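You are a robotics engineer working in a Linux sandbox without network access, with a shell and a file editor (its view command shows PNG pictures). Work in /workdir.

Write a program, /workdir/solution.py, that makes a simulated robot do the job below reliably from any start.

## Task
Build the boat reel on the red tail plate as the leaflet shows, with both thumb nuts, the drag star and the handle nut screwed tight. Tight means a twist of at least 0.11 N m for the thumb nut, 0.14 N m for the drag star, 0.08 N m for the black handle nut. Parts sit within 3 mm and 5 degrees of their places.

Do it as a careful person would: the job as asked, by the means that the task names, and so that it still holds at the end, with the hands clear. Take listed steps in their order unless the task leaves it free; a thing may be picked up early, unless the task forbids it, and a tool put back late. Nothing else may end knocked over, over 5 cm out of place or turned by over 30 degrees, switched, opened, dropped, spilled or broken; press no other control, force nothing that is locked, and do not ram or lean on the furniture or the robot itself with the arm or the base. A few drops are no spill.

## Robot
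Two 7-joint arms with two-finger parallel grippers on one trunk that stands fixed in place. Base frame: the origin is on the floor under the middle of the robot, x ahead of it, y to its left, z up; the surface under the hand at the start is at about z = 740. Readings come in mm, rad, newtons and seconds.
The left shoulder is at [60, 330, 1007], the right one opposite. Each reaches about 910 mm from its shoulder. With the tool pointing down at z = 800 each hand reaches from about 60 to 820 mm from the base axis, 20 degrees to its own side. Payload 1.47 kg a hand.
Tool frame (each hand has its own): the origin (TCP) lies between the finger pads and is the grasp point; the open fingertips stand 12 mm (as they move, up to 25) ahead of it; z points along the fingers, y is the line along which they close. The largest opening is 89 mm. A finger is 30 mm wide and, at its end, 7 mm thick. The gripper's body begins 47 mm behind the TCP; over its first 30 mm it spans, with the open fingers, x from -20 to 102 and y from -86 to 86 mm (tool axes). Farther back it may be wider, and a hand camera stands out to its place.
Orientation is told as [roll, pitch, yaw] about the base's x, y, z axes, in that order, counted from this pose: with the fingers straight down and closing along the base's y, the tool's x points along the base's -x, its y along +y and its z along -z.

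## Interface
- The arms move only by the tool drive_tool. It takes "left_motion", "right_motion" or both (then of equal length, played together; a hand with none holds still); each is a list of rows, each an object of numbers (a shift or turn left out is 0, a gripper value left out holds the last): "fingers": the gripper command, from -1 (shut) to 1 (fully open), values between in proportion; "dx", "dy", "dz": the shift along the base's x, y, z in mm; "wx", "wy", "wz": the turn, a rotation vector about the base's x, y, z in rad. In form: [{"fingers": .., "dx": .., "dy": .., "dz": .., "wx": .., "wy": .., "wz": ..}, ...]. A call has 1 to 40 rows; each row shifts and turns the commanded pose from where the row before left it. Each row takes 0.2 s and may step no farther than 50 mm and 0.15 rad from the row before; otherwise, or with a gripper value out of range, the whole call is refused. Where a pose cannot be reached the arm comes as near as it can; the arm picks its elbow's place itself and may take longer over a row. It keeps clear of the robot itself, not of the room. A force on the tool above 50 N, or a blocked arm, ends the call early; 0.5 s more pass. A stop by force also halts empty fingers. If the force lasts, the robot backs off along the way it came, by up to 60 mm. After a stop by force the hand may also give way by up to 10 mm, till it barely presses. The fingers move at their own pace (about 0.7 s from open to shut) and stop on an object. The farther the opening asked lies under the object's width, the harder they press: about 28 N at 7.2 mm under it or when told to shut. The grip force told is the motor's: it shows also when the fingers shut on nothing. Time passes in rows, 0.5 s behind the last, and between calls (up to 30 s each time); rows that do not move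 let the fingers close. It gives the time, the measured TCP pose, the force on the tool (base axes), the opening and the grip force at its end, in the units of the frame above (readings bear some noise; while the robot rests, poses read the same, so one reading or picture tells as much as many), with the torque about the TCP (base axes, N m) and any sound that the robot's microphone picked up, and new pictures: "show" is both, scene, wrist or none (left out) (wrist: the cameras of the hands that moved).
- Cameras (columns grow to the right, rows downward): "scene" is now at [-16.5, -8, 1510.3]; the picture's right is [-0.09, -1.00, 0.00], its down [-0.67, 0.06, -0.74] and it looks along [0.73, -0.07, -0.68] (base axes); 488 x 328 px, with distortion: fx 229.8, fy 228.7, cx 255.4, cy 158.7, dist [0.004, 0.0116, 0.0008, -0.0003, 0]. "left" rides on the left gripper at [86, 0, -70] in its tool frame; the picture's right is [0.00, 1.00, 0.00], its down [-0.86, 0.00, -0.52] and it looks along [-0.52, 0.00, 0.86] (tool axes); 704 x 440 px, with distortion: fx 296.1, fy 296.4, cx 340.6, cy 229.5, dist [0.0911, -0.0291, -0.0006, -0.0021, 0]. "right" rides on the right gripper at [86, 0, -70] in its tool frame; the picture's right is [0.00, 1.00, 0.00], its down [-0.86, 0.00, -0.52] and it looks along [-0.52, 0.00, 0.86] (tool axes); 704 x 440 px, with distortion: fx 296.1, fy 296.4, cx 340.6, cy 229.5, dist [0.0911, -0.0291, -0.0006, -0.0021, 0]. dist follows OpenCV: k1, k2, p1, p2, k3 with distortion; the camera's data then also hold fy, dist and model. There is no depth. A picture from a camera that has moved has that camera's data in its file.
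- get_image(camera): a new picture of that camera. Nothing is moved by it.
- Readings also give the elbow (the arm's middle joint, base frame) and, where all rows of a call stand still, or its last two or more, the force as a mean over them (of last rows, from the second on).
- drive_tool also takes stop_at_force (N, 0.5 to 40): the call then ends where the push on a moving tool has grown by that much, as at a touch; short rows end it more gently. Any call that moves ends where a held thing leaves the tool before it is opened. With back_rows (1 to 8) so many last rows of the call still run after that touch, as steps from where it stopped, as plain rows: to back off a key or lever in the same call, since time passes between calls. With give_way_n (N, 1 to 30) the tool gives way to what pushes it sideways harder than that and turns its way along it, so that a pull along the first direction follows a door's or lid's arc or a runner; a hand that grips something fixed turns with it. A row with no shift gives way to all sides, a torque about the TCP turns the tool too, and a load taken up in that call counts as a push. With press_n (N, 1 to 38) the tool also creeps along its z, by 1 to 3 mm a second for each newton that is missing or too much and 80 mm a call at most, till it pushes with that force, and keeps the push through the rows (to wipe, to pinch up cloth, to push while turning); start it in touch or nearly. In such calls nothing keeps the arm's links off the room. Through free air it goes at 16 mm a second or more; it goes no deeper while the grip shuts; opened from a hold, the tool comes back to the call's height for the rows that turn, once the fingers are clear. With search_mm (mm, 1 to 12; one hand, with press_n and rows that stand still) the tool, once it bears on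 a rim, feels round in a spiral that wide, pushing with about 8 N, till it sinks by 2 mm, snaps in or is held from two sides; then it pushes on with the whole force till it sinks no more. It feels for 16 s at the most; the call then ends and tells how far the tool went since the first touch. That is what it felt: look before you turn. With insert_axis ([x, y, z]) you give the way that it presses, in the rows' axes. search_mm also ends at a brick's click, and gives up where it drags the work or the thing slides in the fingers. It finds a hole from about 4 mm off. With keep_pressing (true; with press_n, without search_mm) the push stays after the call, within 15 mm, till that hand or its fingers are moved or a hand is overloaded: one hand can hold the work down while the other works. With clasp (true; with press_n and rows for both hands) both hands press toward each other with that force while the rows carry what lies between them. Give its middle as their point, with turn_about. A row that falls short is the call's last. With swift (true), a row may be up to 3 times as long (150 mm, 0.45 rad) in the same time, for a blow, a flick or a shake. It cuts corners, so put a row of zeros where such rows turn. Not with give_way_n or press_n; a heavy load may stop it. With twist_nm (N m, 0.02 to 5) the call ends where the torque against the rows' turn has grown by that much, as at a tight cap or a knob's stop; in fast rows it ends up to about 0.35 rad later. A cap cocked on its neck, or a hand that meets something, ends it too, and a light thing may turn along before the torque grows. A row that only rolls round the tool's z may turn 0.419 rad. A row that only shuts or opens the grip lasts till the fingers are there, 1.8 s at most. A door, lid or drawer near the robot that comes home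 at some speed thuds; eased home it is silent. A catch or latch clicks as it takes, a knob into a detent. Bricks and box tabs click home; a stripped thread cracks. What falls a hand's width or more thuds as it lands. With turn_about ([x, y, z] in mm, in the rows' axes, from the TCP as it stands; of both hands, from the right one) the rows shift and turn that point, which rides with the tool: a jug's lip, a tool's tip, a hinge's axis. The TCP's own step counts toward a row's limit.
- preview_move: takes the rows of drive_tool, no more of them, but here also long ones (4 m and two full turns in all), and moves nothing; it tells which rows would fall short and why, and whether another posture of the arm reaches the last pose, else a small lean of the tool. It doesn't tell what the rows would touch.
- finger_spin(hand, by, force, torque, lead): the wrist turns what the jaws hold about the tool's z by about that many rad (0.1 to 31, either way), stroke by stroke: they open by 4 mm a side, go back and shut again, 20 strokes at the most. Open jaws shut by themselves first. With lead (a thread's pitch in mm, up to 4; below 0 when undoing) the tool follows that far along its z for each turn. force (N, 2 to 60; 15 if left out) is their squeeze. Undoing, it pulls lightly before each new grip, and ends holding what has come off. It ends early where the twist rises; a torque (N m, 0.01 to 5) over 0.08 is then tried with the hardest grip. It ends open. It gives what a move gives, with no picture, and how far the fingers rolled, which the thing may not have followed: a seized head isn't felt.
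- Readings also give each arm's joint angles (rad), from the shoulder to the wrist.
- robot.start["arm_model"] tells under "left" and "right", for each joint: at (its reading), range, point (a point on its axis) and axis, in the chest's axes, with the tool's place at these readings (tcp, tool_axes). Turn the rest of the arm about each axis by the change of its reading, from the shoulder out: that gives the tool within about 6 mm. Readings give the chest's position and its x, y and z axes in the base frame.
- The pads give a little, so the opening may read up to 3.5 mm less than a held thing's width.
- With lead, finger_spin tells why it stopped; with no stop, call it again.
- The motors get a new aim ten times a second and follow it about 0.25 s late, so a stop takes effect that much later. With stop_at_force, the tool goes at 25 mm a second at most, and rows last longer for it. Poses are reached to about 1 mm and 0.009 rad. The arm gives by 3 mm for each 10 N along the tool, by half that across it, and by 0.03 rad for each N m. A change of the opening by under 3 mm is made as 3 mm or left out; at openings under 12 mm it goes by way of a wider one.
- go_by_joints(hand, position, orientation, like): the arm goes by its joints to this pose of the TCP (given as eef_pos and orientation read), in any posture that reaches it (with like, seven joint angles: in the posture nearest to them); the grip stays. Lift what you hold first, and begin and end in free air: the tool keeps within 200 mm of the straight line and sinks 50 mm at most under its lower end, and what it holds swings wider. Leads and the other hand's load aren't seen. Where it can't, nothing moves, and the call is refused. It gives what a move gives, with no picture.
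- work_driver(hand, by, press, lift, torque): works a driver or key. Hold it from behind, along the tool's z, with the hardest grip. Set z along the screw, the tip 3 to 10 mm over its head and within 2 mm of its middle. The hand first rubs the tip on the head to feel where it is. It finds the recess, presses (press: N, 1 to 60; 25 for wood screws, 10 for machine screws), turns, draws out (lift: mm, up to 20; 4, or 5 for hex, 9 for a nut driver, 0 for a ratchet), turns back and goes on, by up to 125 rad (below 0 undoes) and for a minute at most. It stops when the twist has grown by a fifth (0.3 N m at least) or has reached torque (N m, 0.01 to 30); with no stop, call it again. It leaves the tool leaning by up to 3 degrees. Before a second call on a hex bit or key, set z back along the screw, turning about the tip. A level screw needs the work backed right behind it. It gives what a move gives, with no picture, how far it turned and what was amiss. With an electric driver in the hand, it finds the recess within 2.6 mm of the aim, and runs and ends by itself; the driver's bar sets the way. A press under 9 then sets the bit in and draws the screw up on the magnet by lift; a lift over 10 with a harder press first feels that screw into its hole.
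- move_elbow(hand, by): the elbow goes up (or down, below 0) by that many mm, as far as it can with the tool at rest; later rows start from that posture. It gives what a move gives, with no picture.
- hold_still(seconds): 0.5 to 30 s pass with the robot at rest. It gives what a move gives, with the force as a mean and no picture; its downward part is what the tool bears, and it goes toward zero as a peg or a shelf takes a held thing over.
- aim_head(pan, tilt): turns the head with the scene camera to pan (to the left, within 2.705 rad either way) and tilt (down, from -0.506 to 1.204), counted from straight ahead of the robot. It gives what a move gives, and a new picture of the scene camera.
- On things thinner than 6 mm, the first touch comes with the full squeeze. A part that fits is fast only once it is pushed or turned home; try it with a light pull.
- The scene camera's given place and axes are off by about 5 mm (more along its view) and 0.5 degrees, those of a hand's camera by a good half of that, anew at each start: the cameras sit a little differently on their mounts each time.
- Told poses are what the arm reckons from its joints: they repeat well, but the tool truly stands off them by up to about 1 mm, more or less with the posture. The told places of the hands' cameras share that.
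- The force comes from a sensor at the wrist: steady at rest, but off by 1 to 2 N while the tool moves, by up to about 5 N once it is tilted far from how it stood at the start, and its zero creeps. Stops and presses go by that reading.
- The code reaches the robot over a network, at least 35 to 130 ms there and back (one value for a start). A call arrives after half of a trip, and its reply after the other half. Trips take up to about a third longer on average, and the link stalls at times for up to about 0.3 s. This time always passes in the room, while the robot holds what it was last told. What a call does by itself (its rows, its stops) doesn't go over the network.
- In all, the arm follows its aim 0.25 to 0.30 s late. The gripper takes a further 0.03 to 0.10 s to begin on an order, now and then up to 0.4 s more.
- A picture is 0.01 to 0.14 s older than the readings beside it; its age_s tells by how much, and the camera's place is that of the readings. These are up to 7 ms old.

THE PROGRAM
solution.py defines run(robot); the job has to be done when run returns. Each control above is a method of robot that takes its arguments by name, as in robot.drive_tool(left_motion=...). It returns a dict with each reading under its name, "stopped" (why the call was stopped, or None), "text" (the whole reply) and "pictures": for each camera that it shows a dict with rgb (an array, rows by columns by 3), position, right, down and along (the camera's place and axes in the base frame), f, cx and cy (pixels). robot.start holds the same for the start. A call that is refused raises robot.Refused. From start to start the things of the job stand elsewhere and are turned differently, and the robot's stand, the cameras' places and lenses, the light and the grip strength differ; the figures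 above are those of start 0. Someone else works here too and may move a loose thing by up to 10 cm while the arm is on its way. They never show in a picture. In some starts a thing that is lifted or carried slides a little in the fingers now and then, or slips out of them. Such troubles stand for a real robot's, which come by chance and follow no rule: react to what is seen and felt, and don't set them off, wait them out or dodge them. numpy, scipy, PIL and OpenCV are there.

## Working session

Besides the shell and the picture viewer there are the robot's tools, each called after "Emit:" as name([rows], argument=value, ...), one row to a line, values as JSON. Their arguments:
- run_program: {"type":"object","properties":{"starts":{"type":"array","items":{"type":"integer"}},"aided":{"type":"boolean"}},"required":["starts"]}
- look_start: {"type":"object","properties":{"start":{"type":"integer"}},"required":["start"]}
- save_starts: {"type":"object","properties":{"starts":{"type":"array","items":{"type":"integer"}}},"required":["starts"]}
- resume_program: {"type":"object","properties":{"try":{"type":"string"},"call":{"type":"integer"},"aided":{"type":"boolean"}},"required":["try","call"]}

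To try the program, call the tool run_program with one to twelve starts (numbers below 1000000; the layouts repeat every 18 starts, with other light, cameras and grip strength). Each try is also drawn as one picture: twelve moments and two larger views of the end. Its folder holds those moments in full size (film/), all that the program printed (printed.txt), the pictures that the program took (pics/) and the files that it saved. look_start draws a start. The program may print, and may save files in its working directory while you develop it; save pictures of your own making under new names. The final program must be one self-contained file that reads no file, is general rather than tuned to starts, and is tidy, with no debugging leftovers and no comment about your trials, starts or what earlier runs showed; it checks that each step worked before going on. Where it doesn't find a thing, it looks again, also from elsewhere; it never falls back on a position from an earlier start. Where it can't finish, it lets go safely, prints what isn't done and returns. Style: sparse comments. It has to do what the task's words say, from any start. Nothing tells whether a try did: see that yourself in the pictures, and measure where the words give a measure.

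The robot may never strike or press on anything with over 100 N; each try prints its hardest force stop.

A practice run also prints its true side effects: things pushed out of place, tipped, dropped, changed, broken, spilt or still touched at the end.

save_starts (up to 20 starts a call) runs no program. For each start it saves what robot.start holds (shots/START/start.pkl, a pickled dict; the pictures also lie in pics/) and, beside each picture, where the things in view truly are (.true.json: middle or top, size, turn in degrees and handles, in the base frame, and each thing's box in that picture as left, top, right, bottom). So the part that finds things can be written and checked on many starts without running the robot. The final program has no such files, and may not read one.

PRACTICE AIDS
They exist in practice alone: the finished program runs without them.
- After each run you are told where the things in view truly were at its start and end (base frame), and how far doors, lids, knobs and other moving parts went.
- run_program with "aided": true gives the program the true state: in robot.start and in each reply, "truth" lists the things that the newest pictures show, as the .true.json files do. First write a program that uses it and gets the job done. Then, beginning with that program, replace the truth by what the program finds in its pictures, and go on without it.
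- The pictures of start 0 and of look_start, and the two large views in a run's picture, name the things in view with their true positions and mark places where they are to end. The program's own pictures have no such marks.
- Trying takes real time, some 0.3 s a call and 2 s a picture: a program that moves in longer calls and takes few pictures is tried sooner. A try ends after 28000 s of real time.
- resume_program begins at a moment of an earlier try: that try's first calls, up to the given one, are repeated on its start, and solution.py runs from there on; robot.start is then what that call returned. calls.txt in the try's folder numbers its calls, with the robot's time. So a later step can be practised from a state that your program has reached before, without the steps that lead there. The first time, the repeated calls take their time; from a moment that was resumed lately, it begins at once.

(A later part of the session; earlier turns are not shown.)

```bash
cd /workdir; cat src/a_geometry.py src/b_models.py
```

```text
"""Builds the boat reel on its tail plate with two arms, guided by the hand cameras and by touch."""
import copy
import itertools
from collections import namedtuple
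from functools import cached_property, partial

import cv2
import numpy as np
from numpy import pi
from numpy.linalg import inv, norm
from scipy.spatial.transform import Rotation

TABLE = 740.0
BOARD = 12.0
UP = np.array([0.0, 0.0, 1.0])


# ---------------------------------------------------------------- poses

def pose(place=(0, 0, 0), axes=np.eye(3)):
    T = np.eye(4)
    T[:3, :3], T[:3, 3] = axes, place
    return T


def shift(x=0.0, y=0.0, z=0.0):
    return pose((x, y, z))


def turn(x=0.0, y=0.0, z=0.0):
    return pose(axes=cv2.Rodrigues(np.array([x, y, z], float))[0])


def apply(T, points):
    return np.asarray(points) @ T[:3, :3].T + T[:3, 3]


def turn_of(T):
    return Rotation.from_matrix(T[:3, :3]).as_rotvec()


def twist_of(T):
    return np.r_[T[:3, 3], turn_of(T)]


def from_twist(twist):
    return shift(*twist[:3]) @ turn(*twist[3:])


def about(point, T):
    return shift(*point) @ T @ shift(*-np.asarray(point))


def yaw_of(T):
    return np.arctan2(T[1, 0], T[0, 0])


def tilt_of(T):
    return np.arccos(np.clip(T[2, 2], -1, 1))


def wrap(angle):
    return (angle + pi) % (2 * pi) - pi


def ramp(x, zero, one):
    return np.clip((x - zero) / (one - zero), 0, 1)


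def unit(v):
    return v / np.maximum(norm(v, axis=-1, keepdims=True), 1e-9)


# ---------------------------------------------------------------- shapes

STEEL, BRASS, BLACK, RED, CREAM, SLATE, PINE, HOLE = COLOURS = range(8)
DIRECTIONS = np.array([[np.sqrt(1 - z * z) * np.cos(2.4 * i), np.sqrt(1 - z * z) * np.sin(2.4 * i), z]
                       for i, z in enumerate(np.linspace(-0.99, 0.99, 120))])


class Prism:
    """A convex outline (anticlockwise) drawn out from z0 to z1."""

    def __init__(self, outline, z0, z1, colour, T=np.eye(4)):
        a = np.array(outline, float)
        b = np.roll(a, -1, 0)
        n = len(a)
        along = np.c_[unit(b - a), np.zeros(n)]
        out = np.cross(along, UP)
        heights = np.linspace(z0, z1, int((z1 - z0) / 2) + 3)[1:-1]
        edges, skin = [], []
        for i in range(n):
            length = norm(b[i] - a[i])
            count = max(1, round(length / 2))
            for u in (np.arange(count) + 0.5) / count:
                x, y = a[i] + u * (b[i] - a[i])
                edges += [[(x, y, z0), along[i], out[i], -UP], [(x, y, z1), along[i], out[i], UP]]
                skin += [[x, y, z, *out[i], length / count * (z1 - z0) / len(heights)] for z in heights]
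            edges += [[(*a[i], z), UP, out[i - 1], out[i]] for z in heights]
        step = np.clip(np.ptp(a, axis=0).min() / 6, 1, 3)
        grid = np.mgrid[a[:, 0].min() + step / 2:a[:, 0].max():step, a[:, 1].min() + step / 2:a[:, 1].max():step]
        grid = grid.reshape(2, -1).T
        limits = (out[:, :2] * a).sum(1)
        for x, y in grid[(grid @ out[:, :2].T < limits).all(1)]:
            skin += [[x, y, z0, 0, 0, -1, step ** 2], [x, y, z1, 0, 0, 1, step ** 2]]
        R = T[:3, :3]
        skin = np.array(skin)
        self.colour = colour
        self.corners = apply(T, np.r_[np.c_[a, np.full(n, z0)], np.c_[a, np.full(n, z1)]])
        self.normals = np.r_[out, [UP, -UP]] @ R.T
        self.limits = np.r_[limits, z1, -z0] + self.normals @ T[:3, 3]
        self.edges = np.array(edges) @ R.T
        self.edges[:, 0] += T[:3, 3]
        self.skin = np.c_[apply(T, skin[:, :3]), skin[:, 3:6] @ R.T, skin[:, 6]]

    def holds(self, points):
        return (points @ self.normals.T < self.limits).all(1)


def rod(x, y, diameter, z0, z1, colour):
    n = 2 * int(7 + diameter / 4)
    angles = np.arange(n) * 2 * pi / n
    radius = diameter / (1 + np.cos(pi / n))
    return Prism(np.c_[x + radius * np.cos(angles), y + radius * np.sin(angles)], z0, z1, colour)


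def bore(x, y, diameter, z0, z1):
    return rod(x, y, diameter, z0 - 0.05, z1 + 0.05, HOLE)


def block(x0, x1, y0, y1, z0, z1, colour):
    return Prism([(x0, y0), (x1, y0), (x1, y1), (x0, y1)], z0, z1, colour)


class Shape:
    """A union of prisms, with samples of its edges (point, direction, two face normals) and of its skin."""

    def __init__(self, *prisms):
        self.prisms = prisms
        self.normals = np.concatenate([p.normals for p in prisms]).astype(np.float32)
        self.limits = np.concatenate([p.limits for p in prisms]).astype(np.float32)
        self.firsts = np.cumsum([0] + [len(p.limits) for p in prisms[:-1]])
        self.colours = np.array([p.colour for p in prisms])
        self.corners = np.concatenate([p.corners for p in prisms if p.colour != HOLE])
        self.centre = (self.corners.min(0) + self.corners.max(0)) / 2
        self.radius = norm(self.corners - self.centre, axis=1).max()
        edges, skin, owners = [], [], []
        for i, p in enumerate(prisms):
            e, s = p.edges, p.skin
            across = 0.2 * (e[:, 2] - e[:, 3])
            for q in prisms:
                if q is not p:
                    buried = q.holds(e[:, 0] + 0.02 * (e[:, 2] + e[:, 3]))
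                    if q.colour == p.colour:
                        buried |= q.holds(e[:, 0] + across) | q.holds(e[:, 0] - across)
                    e, across = e[~buried], across[~buried]
                    s = s[~q.holds(s[:, :3] + (0.02 if prisms.index(q) > i else -0.02) * s[:, 3:6])]
            edges.append(e)
            owners.append(np.full(len(e), i))
            skin.append(np.c_[s, np.full(len(s), p.colour)])
        mix = np.random.default_rng(0).permutation
        order = mix(sum(map(len, edges)))
        self.edges, self.owners = np.concatenate(edges)[order], np.concatenate(owners)[order]
        self.skin = mix(np.concatenate(skin))
        self.mouths = []
        for p in prisms:
            low, high = p.corners.min(0), p.corners.max(0)
            for z, side in [(low[2], -1), (high[2], 1)] * (p.colour == HOLE):
                middle = np.r_[(low + high)[:2] / 2, z]
                if not any(q.holds(middle[None])[0] for q in prisms if q is not p):
                    self.mouths.append((middle, (high - low)[0] / 2, side))

    @cached_property
    def cloud(self):
        """Points all over the shape, to keep clear of."""
        points = np.r_[self.edges[:, 0], self.skin[:, :3]]
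        cells = np.round(points / (10 if self.radius > 200 else 2))
        return points[np.unique(cells, axis=0, return_index=True)[1]]

    @cached_property
    def patches(self):
        """An even spread of skin samples, and the area that each shows toward each of DIRECTIONS."""
        skin = self.skin[(self.skin[:, 7] != HOLE) | (abs(self.skin[:, 5]) > 0.5)]
        keys = np.c_[skin[:, :3], 0.3 * self.radius * skin[:, 3:6], 99 * (skin[:, 7] == HOLE)]
        gap, owner, chosen = np.full(len(skin), np.inf), np.zeros(len(skin), int), []
        for k in range(220):
            distance = norm(keys - keys[gap.argmax()], axis=1)
            owner[distance < gap], gap = k, np.minimum(gap, distance)
        for k in np.unique(owner):
            group = np.flatnonzero(owner == k)
            chosen.append(group[norm(keys[group] - keys[group].mean(0), axis=1).argmin()])
        area = np.bincount(owner, skin[:, 6] * np.where(skin[:, 7] == HOLE, 3, 1))[owner[chosen]]
        seen = [self.cast(np.eye(4), eye, skin[chosen, :3] - eye)[0] > 0.999 for eye in 1000 * DIRECTIONS]
        return skin[chosen].astype(np.float32), (np.array(seen) * area).astype(np.float32)

    def cast(self, T, eye, rays):
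        """Where each ray (as a share of its length) first meets the shape, and the colour there."""
        depth, colour = np.full(len(rays), np.inf), np.full(len(rays), -1)
        eye, rays = apply(inv(T), eye), rays @ T[:3, :3]
        near = norm(np.cross(unit(rays), self.centre - eye), axis=1) < self.radius
        if near.any():
            rate = self.normals @ rays[near].T.astype(np.float32) + np.float32(1e-9)
            t = (self.limits - self.normals @ eye.astype(np.float32))[:, None] / rate
            enter = np.maximum.reduceat(np.where(rate < 0, t, -np.inf), self.firsts)
            leave = np.minimum.reduceat(np.where(rate > 0, t, np.inf), self.firsts)
            enter[(enter > leave) | (enter < 0)] = np.inf
            depth[near], colour[near] = enter.min(0), self.colours[enter.argmin(0)]
        return depth, np.where(np.isinf(depth), -1, colour)

# ---------------------------------------------------------------- the kit, in mm, each part as it sits in the reel

STUDS = [(-39.0, 0.0), (39.0, 0.0)]
FOOT_RODS = [(-18.0, 34.6), (18.0, 34.6)]
SHAFT = (0.0, -23.0)
KNOB = (-51.0, 0.0)

JIG = Shape(block(-69.7, 69.7, -69.7, 69.7, 0.5, 11.4, SLATE),
            *[rod(s * x, y, 9.3, 11.4, 22.7, CREAM) for x, y in [(37.2, 37.4), (45.4, -26.1), (11.6, -54.8)]
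              for s in (-1, 1)])
TAIL = Shape(rod(0, 0, 94, 2, 13.6, RED), block(-5.9, 5.9, -58.8, -46, 2, 9, STEEL),
             rod(0, -40, 11, 13.6, 57.6, STEEL), rod(0, 0, 4.3, 13.6, 75.6, STEEL),
             *[rod(*p, 4.5, 13.6, 89.4, STEEL) for p in STUDS], *[rod(*p, 4.3, 13.6, 65, STEEL) for p in FOOT_RODS])
SPOOL = Shape(rod(0, 0, 58.4, 0.5, 2, STEEL), rod(0, 0, 50.6, 2, 40.5, BRASS), rod(0, 0, 58.4, 40.5, 42, STEEL),
              bore(0, 0, 7, 0.5, 42))
FOOT = Shape(rod(-18, 0, 10.6, 0, 44, STEEL), rod(18, 0, 10.6, 0, 44, STEEL), block(-17, 17, 4, 8.5, 4, 40, STEEL),
             Prism([(-38, 18), (-28, 14.8), (-12, 13), (12, 13), (28, 14.8), (38, 18),
                    (38, 26), (28, 29.2), (12, 31), (-12, 31), (-28, 29.2), (-38, 26)], -11.5, -8.5, STEEL, turn(x=pi / 2)),
             bore(-18, 0, 5.1, 0, 44), bore(18, 0, 5.1, 0, 44))
PILLAR = Shape(rod(0, 0, 11.8, 0, 43.7, STEEL), bore(0, 0, 5.1, 0, 43.7))
BRIDGE = Shape(rod(0, 0, 94, 0.8, 3.6, STEEL), rod(*SHAFT, 7.5, 3.6, 48, STEEL), rod(*SHAFT, 5.5, 48, 69, STEEL),
               *[bore(*p, 4.8, 0.8, 3.6) for p in [(0, 0)] + STUDS + FOOT_RODS])
PINION = Shape(rod(0, 0, 13.4, 0, 12, STEEL), bore(0, 0, 4.8, 0, 12))
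GEAR = Shape(rod(0, 0, 31.6, 0, 8, BRASS), bore(0, 0, 8, 0, 8))
WASHER = Shape(rod(0, 0, 26.8, 0.3, 2.6, BLACK), bore(0, 0, 8, 0.3, 2.6))
SPACER = Shape(rod(0, 0, 24.2, 0, 2, BRASS), rod(0, 0, 14.2, 2, 21, BRASS), bore(0, 0, 8, 0, 21))
COVER = Shape(rod(0, 0, 93.6, 0, 19.6, RED), rod(*SHAFT, 24.3, 19.6, 28.5, RED), rod(0, 3.7, 16.4, 19.6, 30, STEEL),
              bore(*SHAFT, 15, 0, 28.5), *[bore(*p, 4.8, 0, 19.6) for p in STUDS])
THUMB_NUT = Shape(rod(0, 0, 17.6, 0, 9.5, BRASS), bore(0, 0, 4.9, 0, 9.5))
STAR = Shape(*[Prism([(0, -5.5), (27.5, -2.9), (27.5, 2.9), (0, 5.5)], 0.3, 8.7, STEEL, turn(z=0.4 * pi * k))
               for k in range(5)], rod(0, 0, 18.6, 0.3, 8.7, STEEL), bore(0, 0, 8, 0.3, 8.7))
CRANK = Shape(rod(0, 0, 16, 0, 10.4, STEEL), rod(28, 0, 18, 0, 11, STEEL), block(-55, 28, -5.2, 5.2, 0, 4.6, STEEL),
              rod(*KNOB, 17, 6, 33.5, CREAM), bore(0, 0, 6, 0, 10.4))
CAP_NUT = Shape(rod(0, 0, 17.3, 0, 12, BLACK), rod(0, 0, 12.5, 12, 14.8, BLACK), bore(0, 0, 5.8, 0, 5))
STAND = Shape(JIG.prisms[0], rod(0, 0, 94, 14, 25.6, RED))
LEAFLET = Shape(Prism([(-96.5, 0), (96.5, 0), (0, 265)], -210, 210, CREAM, turn(x=pi / 2)))
LEAFLET_ROOM = Shape(Prism([(-101, 0), (101, 0), (5, 275), (-5, 275)], -220, 220, CREAM, turn(x=pi / 2)))


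def plank(pegs, top):
    return Shape(block(-100, 100, -135, 135, 0, BOARD, PINE), *[rod(*p, 4.5, BOARD, top, PINE) for p in pegs])


PLANKS = {1: plank([(47, -19), (47, -85), (-32, 93), (-70, 93), (-70, 27), (-68, -13)], 36),
          -1: plank([(58, -15), (-68, 53), (-68, -3), (-68, -53), (-68, -103)], 23)}


# least: the twist asked for; twist: the one aimed at; clear: how far the fingertips stay over the nut's seat
Thread = namedtuple("Thread", "turns travel least twist clear", defaults=[-np.inf])


class Part:
    """A part, its seat on the tail plate and the line along its z where the pads may bear."""

    def __init__(self, name, shape, seat, tip, grip, width, closing=None, spins=0, flips=False, thread=None):
        self.name, self.shape, self.seat = name, shape, shift(*seat)
        self.tip = tip              # height of the rod's tip that it goes over
        self.rise = tip - seat[2] + 8       # a height over its seat from which it is clear of that tip
        self.grip = grip            # x, y, lowest z, highest z
        self.width = width
        self.closing = closing      # directions that it may be gripped along; None for any
        self.spins = spins          # how many turns about z look alike; 0 for all
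        self.flips = flips          # whether either end may be up
        self.thread = thread
        self.pace = 2 * pi / len(closing) if spins == 5 else 0.01     # the turn from one grip on it to the next
        self.blind = len(shape.mouths) == 1
        base = norm(shape.prisms[0].corners[:, :2], axis=1).max()
        self.settles = 0 if spins == 1 else max(np.degrees(np.arctan2(base, shape.centre[2])) - 16, 0)   # from this tilt
        self.flip = about(shape.centre, turn(y=pi))
        self.pose = None

    def fills(self, opening):
        """Whether fingers that shut to this opening hold the part; a star is narrower across three of its tips."""
        return -(8 if self.shape is STAR else 4) < opening - self.width < 4

    def grip_frame(self, closing):
        """The frame on the grip line whose y is this closing direction; a star is held by two of its tips."""
        frame = shift(*self.grip[:2]) @ turn(z=closing - pi / 2)
        return frame @ shift(x=6.5 * np.sin(5 * closing)) if self.shape is STAR else frame

    def alike(self, A, B):
        """Whether two poses are much the same but for the part's symmetries."""
        if norm(apply(A, self.shape.centre) - apply(B, self.shape.centre)) > 5:
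            return False
        T = inv(A) @ B
        if self.flips and T[2, 2] < 0:
            T = T @ self.flip
        return tilt_of(T) < 0.3 and (not self.spins or abs(wrap(yaw_of(T) * self.spins)) < 0.3 * self.spins)


def kit():
    star_sides = pi / 2 + pi / 5 * np.arange(10)
    return [Part("spool", SPOOL, (0, 0, 14), 76, (0, 0, 28, 42), 58, flips=True),
            Part("foot", FOOT, (0, 34.6, 14), 65, (0, 0, 0, 44), 46.6, [0, pi], 1, True),
            *[Part("pillar", PILLAR, (*p, 14), 90, (0, 0, 0, 44), 12, flips=True) for p in STUDS[::-1]],
            Part("bridge plate", BRIDGE, (0, 0, 58), 90, (*SHAFT, 8, 46), 7.5, spins=1),
            Part("pinion", PINION, (0, 0, 62), 76, (0, 0, 0, 12), 13.4, flips=True),
            Part("main gear", GEAR, (*SHAFT, 62), 127, (0, 0, 0, 8), 32, flips=True),
            Part("drag washer", WASHER, (*SHAFT, 70), 127, (0, 0, 0, 3), 27, flips=True),
            Part("spacer", SPACER, (*SHAFT, 73), 127, (0, 0, 5, 21), 14.2),
            Part("side cover", COVER, (0, 0, 62), 127, (*SHAFT, 20, 29), 24.5, spins=1),
            *[Part("thumb nut", THUMB_NUT, (*p, 82), 90, (0, 0, 0, 9.5), 18, flips=True,
                   thread=Thread(6, 4.7, 0.11, 0.2)) for p in STUDS[::-1]],
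            Part("drag star", STAR, (*SHAFT, 94), 127, (0, 0, 0, 9), 54, star_sides, 5, True,
                 Thread(6, 7.5, 0.14, 0.21)),
            Part("crank", CRANK, (*SHAFT, 106), 127, (0, 0, 2, 11), 16, [pi / 2, -pi / 2], 1),
            Part("handle nut", CAP_NUT, (*SHAFT, 117), 127, (0, 0, 0, 12), 17.6, thread=Thread(7, 8, 0.08, 0.16, 6))]
```

```bash
cd /workdir; cat src/e_arms.py src/g_bench.py
```

```text
# ---------------------------------------------------------------- the arms

DOWN = turn(y=pi)
EYE = np.array([86.0, 0.0, -70.0])


def tool_pose(place, lean, yaw):
    return shift(*place) @ turn(*lean) @ turn(z=yaw) @ DOWN


def lean_and_yaw(T):
    axis = np.cross(-UP, T[:3, 2])
    lean = unit(axis) * np.arctan2(norm(axis), -T[2, 2])
    return lean, yaw_of(turn(*-lean) @ T @ DOWN)


def line(A, B, step, swing=0.1, winding=None):
    """Poses from just after A to B."""
    (lean_a, yaw_a), (lean_b, yaw_b) = lean_and_yaw(A), lean_and_yaw(B)
    yaw = wrap(yaw_b - yaw_a) if winding is None else winding
    count = int(max(norm(B[:3, 3] - A[:3, 3]) / step, (norm(lean_b - lean_a) + abs(yaw)) / swing)) + 1
    return [tool_pose(A[:3, 3] + u * (B - A)[:3, 3], lean_a + u * (lean_b - lean_a), yaw_a + u * yaw)
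            for u in np.arange(1, count + 1) / count]


class Hand:
    """The room that a hand takes up between two openings, as boxes in its frame, mirrored in y."""

    def __init__(self, narrow, wide):
        a, b, tip = narrow / 2, wide / 2, tip_of(narrow)
        boxes = np.array([(-15, 15, a, b + 7, tip - 40, tip),
                          (-11, 11, a + 7, b + 13.5, tip - 42, tip - 6),
                          (-19, 19, a + 2, b + 26, tip - 58, tip - 39),
                          (-19, 19, min(a + 2, 10), min(b + 45, 86), -80, tip - 53),
                          (-21, 21, 0, 45, -77, -47),
                          (-35, 35, 0, 52, -150, -77),
                          (-58, 0, 0, 19, -150, -76),
                          (0, 112, 0, 22, -130, -50),
                          (-55, 55, 0, 55, -300, -150)])
        spans = boxes.reshape(-1, 3, 2).transpose(1, 0, 2).astype(np.float32)
        self.middles, self.halves = spans.mean(2, keepdims=True), np.diff(spans) / 2
        self.corners = np.array([(x, s * y, z) for box in boxes for s in (-1, 1)
                                 for x, y, z in itertools.product(*box.reshape(3, 2))])

    def gap(self, points):
        """The least gap, up to 15 mm, to points given as rows of x, y and z."""
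        x, y, z = points.astype(np.float32)
        y = abs(y)
        near = (y < 100) & (z < 40) & (abs(x - 27) < 100)
        outside = np.maximum(abs(np.array([x[near], y[near], z[near]])[:, None] - self.middles) - self.halves, 0)
        return np.sqrt(np.square(outside).sum(0).min(initial=225))


class Arm:
    def __init__(self, name, reply):
        self.name, self.side = name, 1 if name == "left" else -1
        self.shoulder = np.array([60, 330 * self.side, 1007])
        self.home = tool_pose((540, 460 * self.side, 980), np.zeros(3), pi)
        self.camera = Camera(reply["pictures"][name])
        self.read(reply)
        self.aim, self.held, self.grip = self.tool, None, None

    def read(self, reply):
        axes = Rotation.from_euler("xyz", reply[self.name + "_orientation"]).as_matrix()
        self.tool = pose(reply[self.name + "_eef_pos"], axes) @ DOWN
        self.opening = reply[self.name + "_gripper_width"]
        self.force = np.array(reply[self.name + "_wrist_force"])
        self.torque = np.array(reply[self.name + "_wrist_torque"])
        self.joints = np.array(reply[self.name + "_joint angles"])

    def twist(self, axis):
        """The torque on the tool about the upright line through this point."""
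        return self.torque[2] + np.cross(self.tool[:3, 3] - axis, self.force)[2] / 1000

    def trim(self):
        """Corrects the aim by where the free hand stands."""
        error = twist_of(inv(self.aim) @ self.tool)
        self.aim = self.aim @ from_twist(error * (1 if norm(error[:3]) > 2 or norm(error[3:]) > 0.015 else 0.35))

    def wrist(self, T):
        """For poses of the tool: the wrist's middle, the forearm's direction and that from the wrist to the tool."""
        along = T[..., :3, 2]
        flange = T[..., :3, 3] - 247 * along
        forearm = unit(flange - self.shoulder)
        for _ in range(2):
            offset = unit(forearm - along * (forearm * along).sum(-1, keepdims=True))
            middle = flange - 76 * offset
            span = norm(middle - self.shoulder, axis=-1, keepdims=True)
            straight = (middle - self.shoulder) / span
            cosine = np.clip((span ** 2 + 352 ** 2 - 297 ** 2) / (2 * 352 * span), -1, 1)
            forearm = straight * cosine - unit(UP - straight * straight[..., 2:]) * np.sqrt(1 - cosine ** 2)
        return middle, forearm, offset

    def posture(self, T):
        """For poses of the tool: how far the wrist is from the shoulder, its roll and its bend."""
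        middle, forearm, offset = self.wrist(T)
        roll = np.arctan2((forearm * T[..., :3, 1]).sum(-1), (forearm * T[..., :3, 0]).sum(-1))
        outward = (offset * unit((middle - self.shoulder) * [1, 1, 0])).sum(-1)
        bend = np.arccos(np.clip((forearm * T[..., :3, 2]).sum(-1), -1, 1)) * (outward > 0.2)
        return norm(middle - self.shoulder, axis=-1), roll, bend

    def strain(self, T):
        """A cost for poses of the tool, endless where they are out of reach."""
        span, roll, bend = self.posture(T)
        cost = ramp(span, 590, 640) ** 2 + ramp(span, 330, 220) + (roll / 2.2) ** 4 + 2 * ramp(bend, 0.8, 0.45)
        return np.where((span < 641) & (span > 220) & (abs(roll) < 2.3) & (bend > 0.45), cost, np.inf)

    def winding(self, goal):
        """The turn about the vertical that leads to the goal without passing the wrist's stop."""
        yaw = lean_and_yaw(goal)[1] - lean_and_yaw(self.aim)[1]
        roll = self.posture(goal)[1] - self.side * self.joints[6]
        return roll + wrap(yaw - roll)


class Rig:
    """The robot, with both arms' readings and aims kept up to date."""

    def __init__(self, robot):
        self.robot = robot
        self.arms = [Arm(name, robot.start) for name in ("left", "right")]
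        self.stopped, self.views = None, []

    def take(self, reply):
        self.stopped = reply["stopped"]
        for arm in self.arms:
            arm.read(reply)
        self.views = [View(arm.camera, reply["pictures"][arm.name], arm.tool, arm.opening)
                      for arm in self.arms if arm.name in reply["pictures"]]

    def drive(self, paths, opening=None, look=False, **options):
        """Plays the arms' paths together. Returns whether they ran to their end."""
        length = max(map(len, paths.values()))
        for first in range(0, length, 40):
            last = min(first + 40, length)
            for arm, path in paths.items():
                rows = []
                for i in range(first, last):
                    T = path[min(i, len(path) - 1)]
                    step = np.r_[T[:3, 3] - arm.aim[:3, 3], turn_of(T @ inv(arm.aim))]
                    rows.append(dict(zip(("dx", "dy", "dz", "wx", "wy", "wz"), step.round(6).tolist())))
                    arm.aim = T
                if opening is not None:
                    rows[0]["fingers"] = float(np.clip(opening / 44.4 - 1, -1, 1))
                options[arm.name + "_motion"] = rows
            self.take(self.robot.drive_tool(show="wrist" if look and last == length else "none", **options))
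            if self.stopped:
                for arm in paths:
                    arm.aim = arm.tool
                return False
        return True

    def fly(self, paths, opening=None, look=False):
        """Plays paths through free air."""
        if not self.drive({arm: path + path[-1:] for arm, path in paths.items()}, opening, look, swift=True):
            return False
        for arm in paths:
            arm.trim()
        return True

    def slide(self, arm, goal, step, force=None, **options):
        """Goes straight to the goal, or till the tool meets this force."""
        if force:
            options["stop_at_force"] = force
        return self.drive({arm: line(arm.aim, goal, step)}, **options)

    def fingers(self, arm, opening):
        self.drive({arm: [arm.aim]}, opening)

    def unwind(self, arm):
        """Brings an arm home in its usual posture."""
        try:
            self.take(self.robot.go_by_joints(hand=arm.name, position=arm.home[:3, 3].tolist(), orientation=[0, 0, pi],
                                              like=[-0.23, 0.2, 0, 1.8, 0, 1.2, -0.2]))
            arm.aim = arm.tool
        except self.robot.Refused:
            self.fly({arm: line(arm.aim, arm.home, 50, 0.3, arm.winding(arm.home))})

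# ---------------------------------------------------------------- the bench

NEAR_ROWS = [(540, 0), (600, 0.35), (660, 0.5)]


class Stuck(Exception):
    """A step can't be done."""


class Bench(Rig):
    """The robot with what it knows of the table: it finds the things and moves its hands among them."""

    def __init__(self, robot):
        super().__init__(robot)
        self.rng = np.random.default_rng(0)
        self.parts, self.built, self.loose = kit(), [], []
        self.jig = self.tail = self.leaflet = self.busy = None
        self.planks, self.area = [], ([330, -540], [900, 540])

    def things(self, but=None):
        return [(JIG, self.jig), (TAIL, self.tail), (LEAFLET_ROOM, self.leaflet),
                *[(p.shape, p.pose) for p in self.parts if p is not but and p.pose is not None]]

    def blockers(self, but=None):
        return self.things(but) + self.planks

    def room(self, but=None):
        jig, *things = self.things(but)
        room = Room([jig, *self.planks], things)
        if not self.planks:
            room.heights[:] = 95
        return room

    def choice(self):
        """The arms, each with the cost of bringing it in."""
        return [(arm, 0.7 * (arm is not self.busy)) for arm in self.arms]

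    # ------------------------------------------------------------ moving

    def go(self, arm, goal, opening=None, look=False):
        """Takes a hand to the goal through free air, with the other out of the way. Returns whether it got there."""
        if self.busy is not arm:
            self.retire()
        self.busy = arm
        for attempt in range(3):
            path = route(arm, goal, self.room(), opening or arm.opening)
            if path and self.fly({arm: path}, opening, look):
                error = twist_of(inv(goal) @ arm.tool)
                if norm(error[:3]) < 3 and norm(error[3:]) < 0.03:
                    return True
            if arm.held and not arm.held.fills(arm.opening):
                break
            if attempt == 1 or not path:
                self.retire()
                self.busy = arm
        return False

    def retire(self):
        """Sends the working arm home."""
        arm, self.busy = self.busy, None
        if arm:
            path = route(arm, arm.home, self.room(), arm.opening)
            self.fly({arm: path or line(arm.aim, shift(-30, 0, 100) @ arm.aim, 30)})
            if not path or abs(arm.joints[2]) > 0.9 or norm((arm.tool - arm.home)[:3, 3]) > 5:
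                self.unwind(arm)

    def view(self, point, distance, views, arms=None, but=None):
        """Adds a view of this point from a new side."""
        eyes = [view.eye for view in views]
        for _ in range(3):
            arm, T = viewpoint(arms or self.choice(), point, distance, self.room(), self.blockers(but), eyes, self.rng)
            if arm and self.go(arm, T, 89, look=True):
                return views.extend(self.views)
            eyes += [apply(T, EYE)] if arm else []
            distance += 30

    # ------------------------------------------------------------ finding

    def sweep(self, rows, aside=0):
        """Views of the table from above, by both hands, from rows given as the cameras' x and lean."""
        self.retire()
        views, height = [], max([1000] + [apply(p.pose, p.shape.corners)[:, 2].max() + 165 for p in self.built])
        for i, (x, lean) in enumerate(rows):
            for ys in [(420, 80), (250, 250), (80, 420)][::1 if i % 2 == 0 else -1]:
                paths = {}
                for arm, y in zip(self.arms, ys):
                    T = tool_pose((0, 0, 0), (0, -lean, 0), pi)
                    T = shift(*[x, arm.side * y + aside, height] - apply(T, EYE)) @ T
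                    paths[arm] = line(arm.aim, T, 55, 0.3, arm.winding(T))
                self.fly(paths, 13, look=True)
                views += self.views
        return views

    def clear_hands(self):
        self.fly({arm: line(arm.aim, shift(-60, 0, 40) @ arm.aim, 55) for arm in self.arms})
        self.fly({arm: line(arm.aim, arm.home, 55, 0.3, arm.winding(arm.home)) for arm in self.arms}, 89)
        for arm in self.arms:
            if abs(arm.joints[2]) > 0.9:
                self.unwind(arm)

    def survey(self):
        """Finds the jig, the leaflet, the boards and the parts, and sets the cameras right on the way."""
        for arm in self.arms:
            self.unwind(arm)
        for aside in (0, 45, -45):
            views = self.sweep(NEAR_ROWS, aside)
            for arm in self.arms:
                arm.camera.balance([view for view in views[:6] if view.camera is arm.camera])
            stand = find_fixture(STAND, SLATE, Sight(views, self.area), self.rng)
            if stand is not None:
                views += self.sweep([(stand[0, 3] + 115, 0.5)], aside)
            self.clear_hands()
            if stand is not None and self.find_fixtures(stand, views):
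                return identify(self.parts, Sight(views, self.area, self.things()), self.rng)
        raise Stuck("the jig with the tail plate, its boards and the leaflet can't be found")

    def find_fixtures(self, stand, views):
        place = stand[:3, 3]
        self.area, self.planks = (place[:2] - [345, 620], place[:2] + [330, 620]), []
        near = [view for view, _ in Sight(views, self.area).of(place, 70, 6)]
        self.jig = max((stand @ T for T in yaws(4)), key=lambda T: edge_fit(JIG, T, near)[0])
        self.tail = self.jig @ shift(z=BOARD)
        self.leaflet = find_fixture(LEAFLET, CREAM, Sight(views, self.area, self.things()[:2]), self.rng)
        if self.leaflet is None:
            return False
        close = []
        for arm in self.arms:
            own = []
            for _ in range(4):
                self.view(place + 40 * UP, 180, own, [(arm, 0)], TAIL)
            close += own
        self.jig, self.tail = calibrate(close, [(JIG, self.jig, [3, 3, 0.3, 0.003, 0.003, 0.02]),
                                                (TAIL, self.tail, [3, 3, 0.3, 0.003, 0.003, 0.03])])
        for view in views:
            view.place()
        if edge_fit(TAIL, self.tail, close, [(JIG, self.jig)])[0] < 0.4:
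            return False
        spread = [5, 5, 0.1, 1e-4, 1e-4, 0.05]
        self.leaflet = max((refine(LEAFLET, self.leaflet @ shift(y=y), views, spread, self.things()[:2], (6, 3))
                            for y in (-10, 0, 10)), key=lambda T: edge_fit(LEAFLET, T, views, self.things()[:2])[0])
        sight = Sight(views, self.area, self.things())
        planks = [(shape, find_fixture(shape, PINE, sight, self.rng, side)) for side, shape in PLANKS.items()]
        if all(T is not None for _, T in planks):
            self.planks = planks
        return bool(self.planks)

    def find(self, part):
        """Makes sure of a loose part's pose, searching the whole table again where it has to."""
        for aside in (45, -45, 20, -20, 0):
            if part.pose is None:
                views = self.sweep([*NEAR_ROWS, (self.jig[0, 3] + 115, 0.5)], aside)
                self.clear_hands()
                loose = [p for p in self.parts if p not in self.built]
                for p in loose:
                    p.pose = None
                identify(loose, Sight(views, self.area, self.things()), self.rng)
            if part.pose is not None and self.inspect(part):
                return
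        raise Stuck(f"the {part.name} can't be found")

    def inspect(self, part):
        """Looks closely at where a part should lie. Where it isn't there, looks for it in the same pictures."""
        middle, views = apply(part.pose, part.shape.centre), []
        for count in range(1, 5):
            self.view(middle, 130 + part.shape.radius, views, but=part)
            if count < 2:
                continue
            shown = Sight(views, self.area, self.things(part)).of(middle, part.shape.radius)
            places = middle + self.rng.normal(size=(2400, 3)) * 4
            found = matches(part, shown, places, self.blockers(part), self.rng, 2) if len(shown) > 1 else []
            best = next((match for match in found if match.sound), None)
            if best and (count > 2 or best.upright and not part.blind):
                part.pose = best.pose
                return True
            if not best and len(shown) > 2:
                break
        part.pose = None
        self.update(views)
        return False

    def update(self, views):
        """Forgets the loose parts that these views speak against, and looks in them for all that are missing."""
        loose = [p for p in self.parts if p not in self.built]
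        for part in loose:
            if part.pose is not None and self.absent(part, views):
                part.pose = None
        identify(loose, Sight(views, self.area, self.things()), self.rng)

    def absent(self, part, views):
        T = refine(part.shape, part.pose, views, [2, 2, 0.5, 0.01, 0.01, 0.03], self.blockers(part), (4,))
        share, count = edge_fit(part.shape, T, views, self.blockers(part))
        return share < 0.3 and count > 15

    def refit_reel(self, views, load=()):
        """Follows the tail plate, which has some play in the jig."""
        riders = [(p.shape, p.pose) for p in self.built if p.shape in (SPOOL, BRIDGE, COVER)]
        others = [(p.shape, p.pose) for p in self.built if p.shape not in (SPOOL, BRIDGE, COVER)]
        back = level(TAIL, self.tail, self.jig[2, 3] + BOARD) @ inv(self.tail)
        T = refine(TAIL, back @ self.tail, views, [0.6, 0.6, 0.05, 1e-4, 1e-4, 0.004], [(JIG, self.jig), *others, *load],
                   (5, 3), riders=[(shape, back @ P) for shape, P in riders])
        for part in self.built:
            part.pose = T @ inv(self.tail) @ part.pose
        self.tail = T

    def free_spot(self, part, aside=0):
        """A place on the table near the robot, about this far to its left, with room round it."""
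        spots = np.mgrid[390:500:15, aside - 200:aside + 201:20, TABLE:TABLE + 1].reshape(3, -1).T
        cloud = self.room(part).cloud[::3, :2]
        gaps = np.array([norm(cloud - spot[:2], axis=1).min() for spot in spots])
        return spots[np.argmax(np.minimum(gaps, 60 + part.shape.radius) - 0.1 * norm(spots[:, :2] - [450, aside], axis=1))]
```

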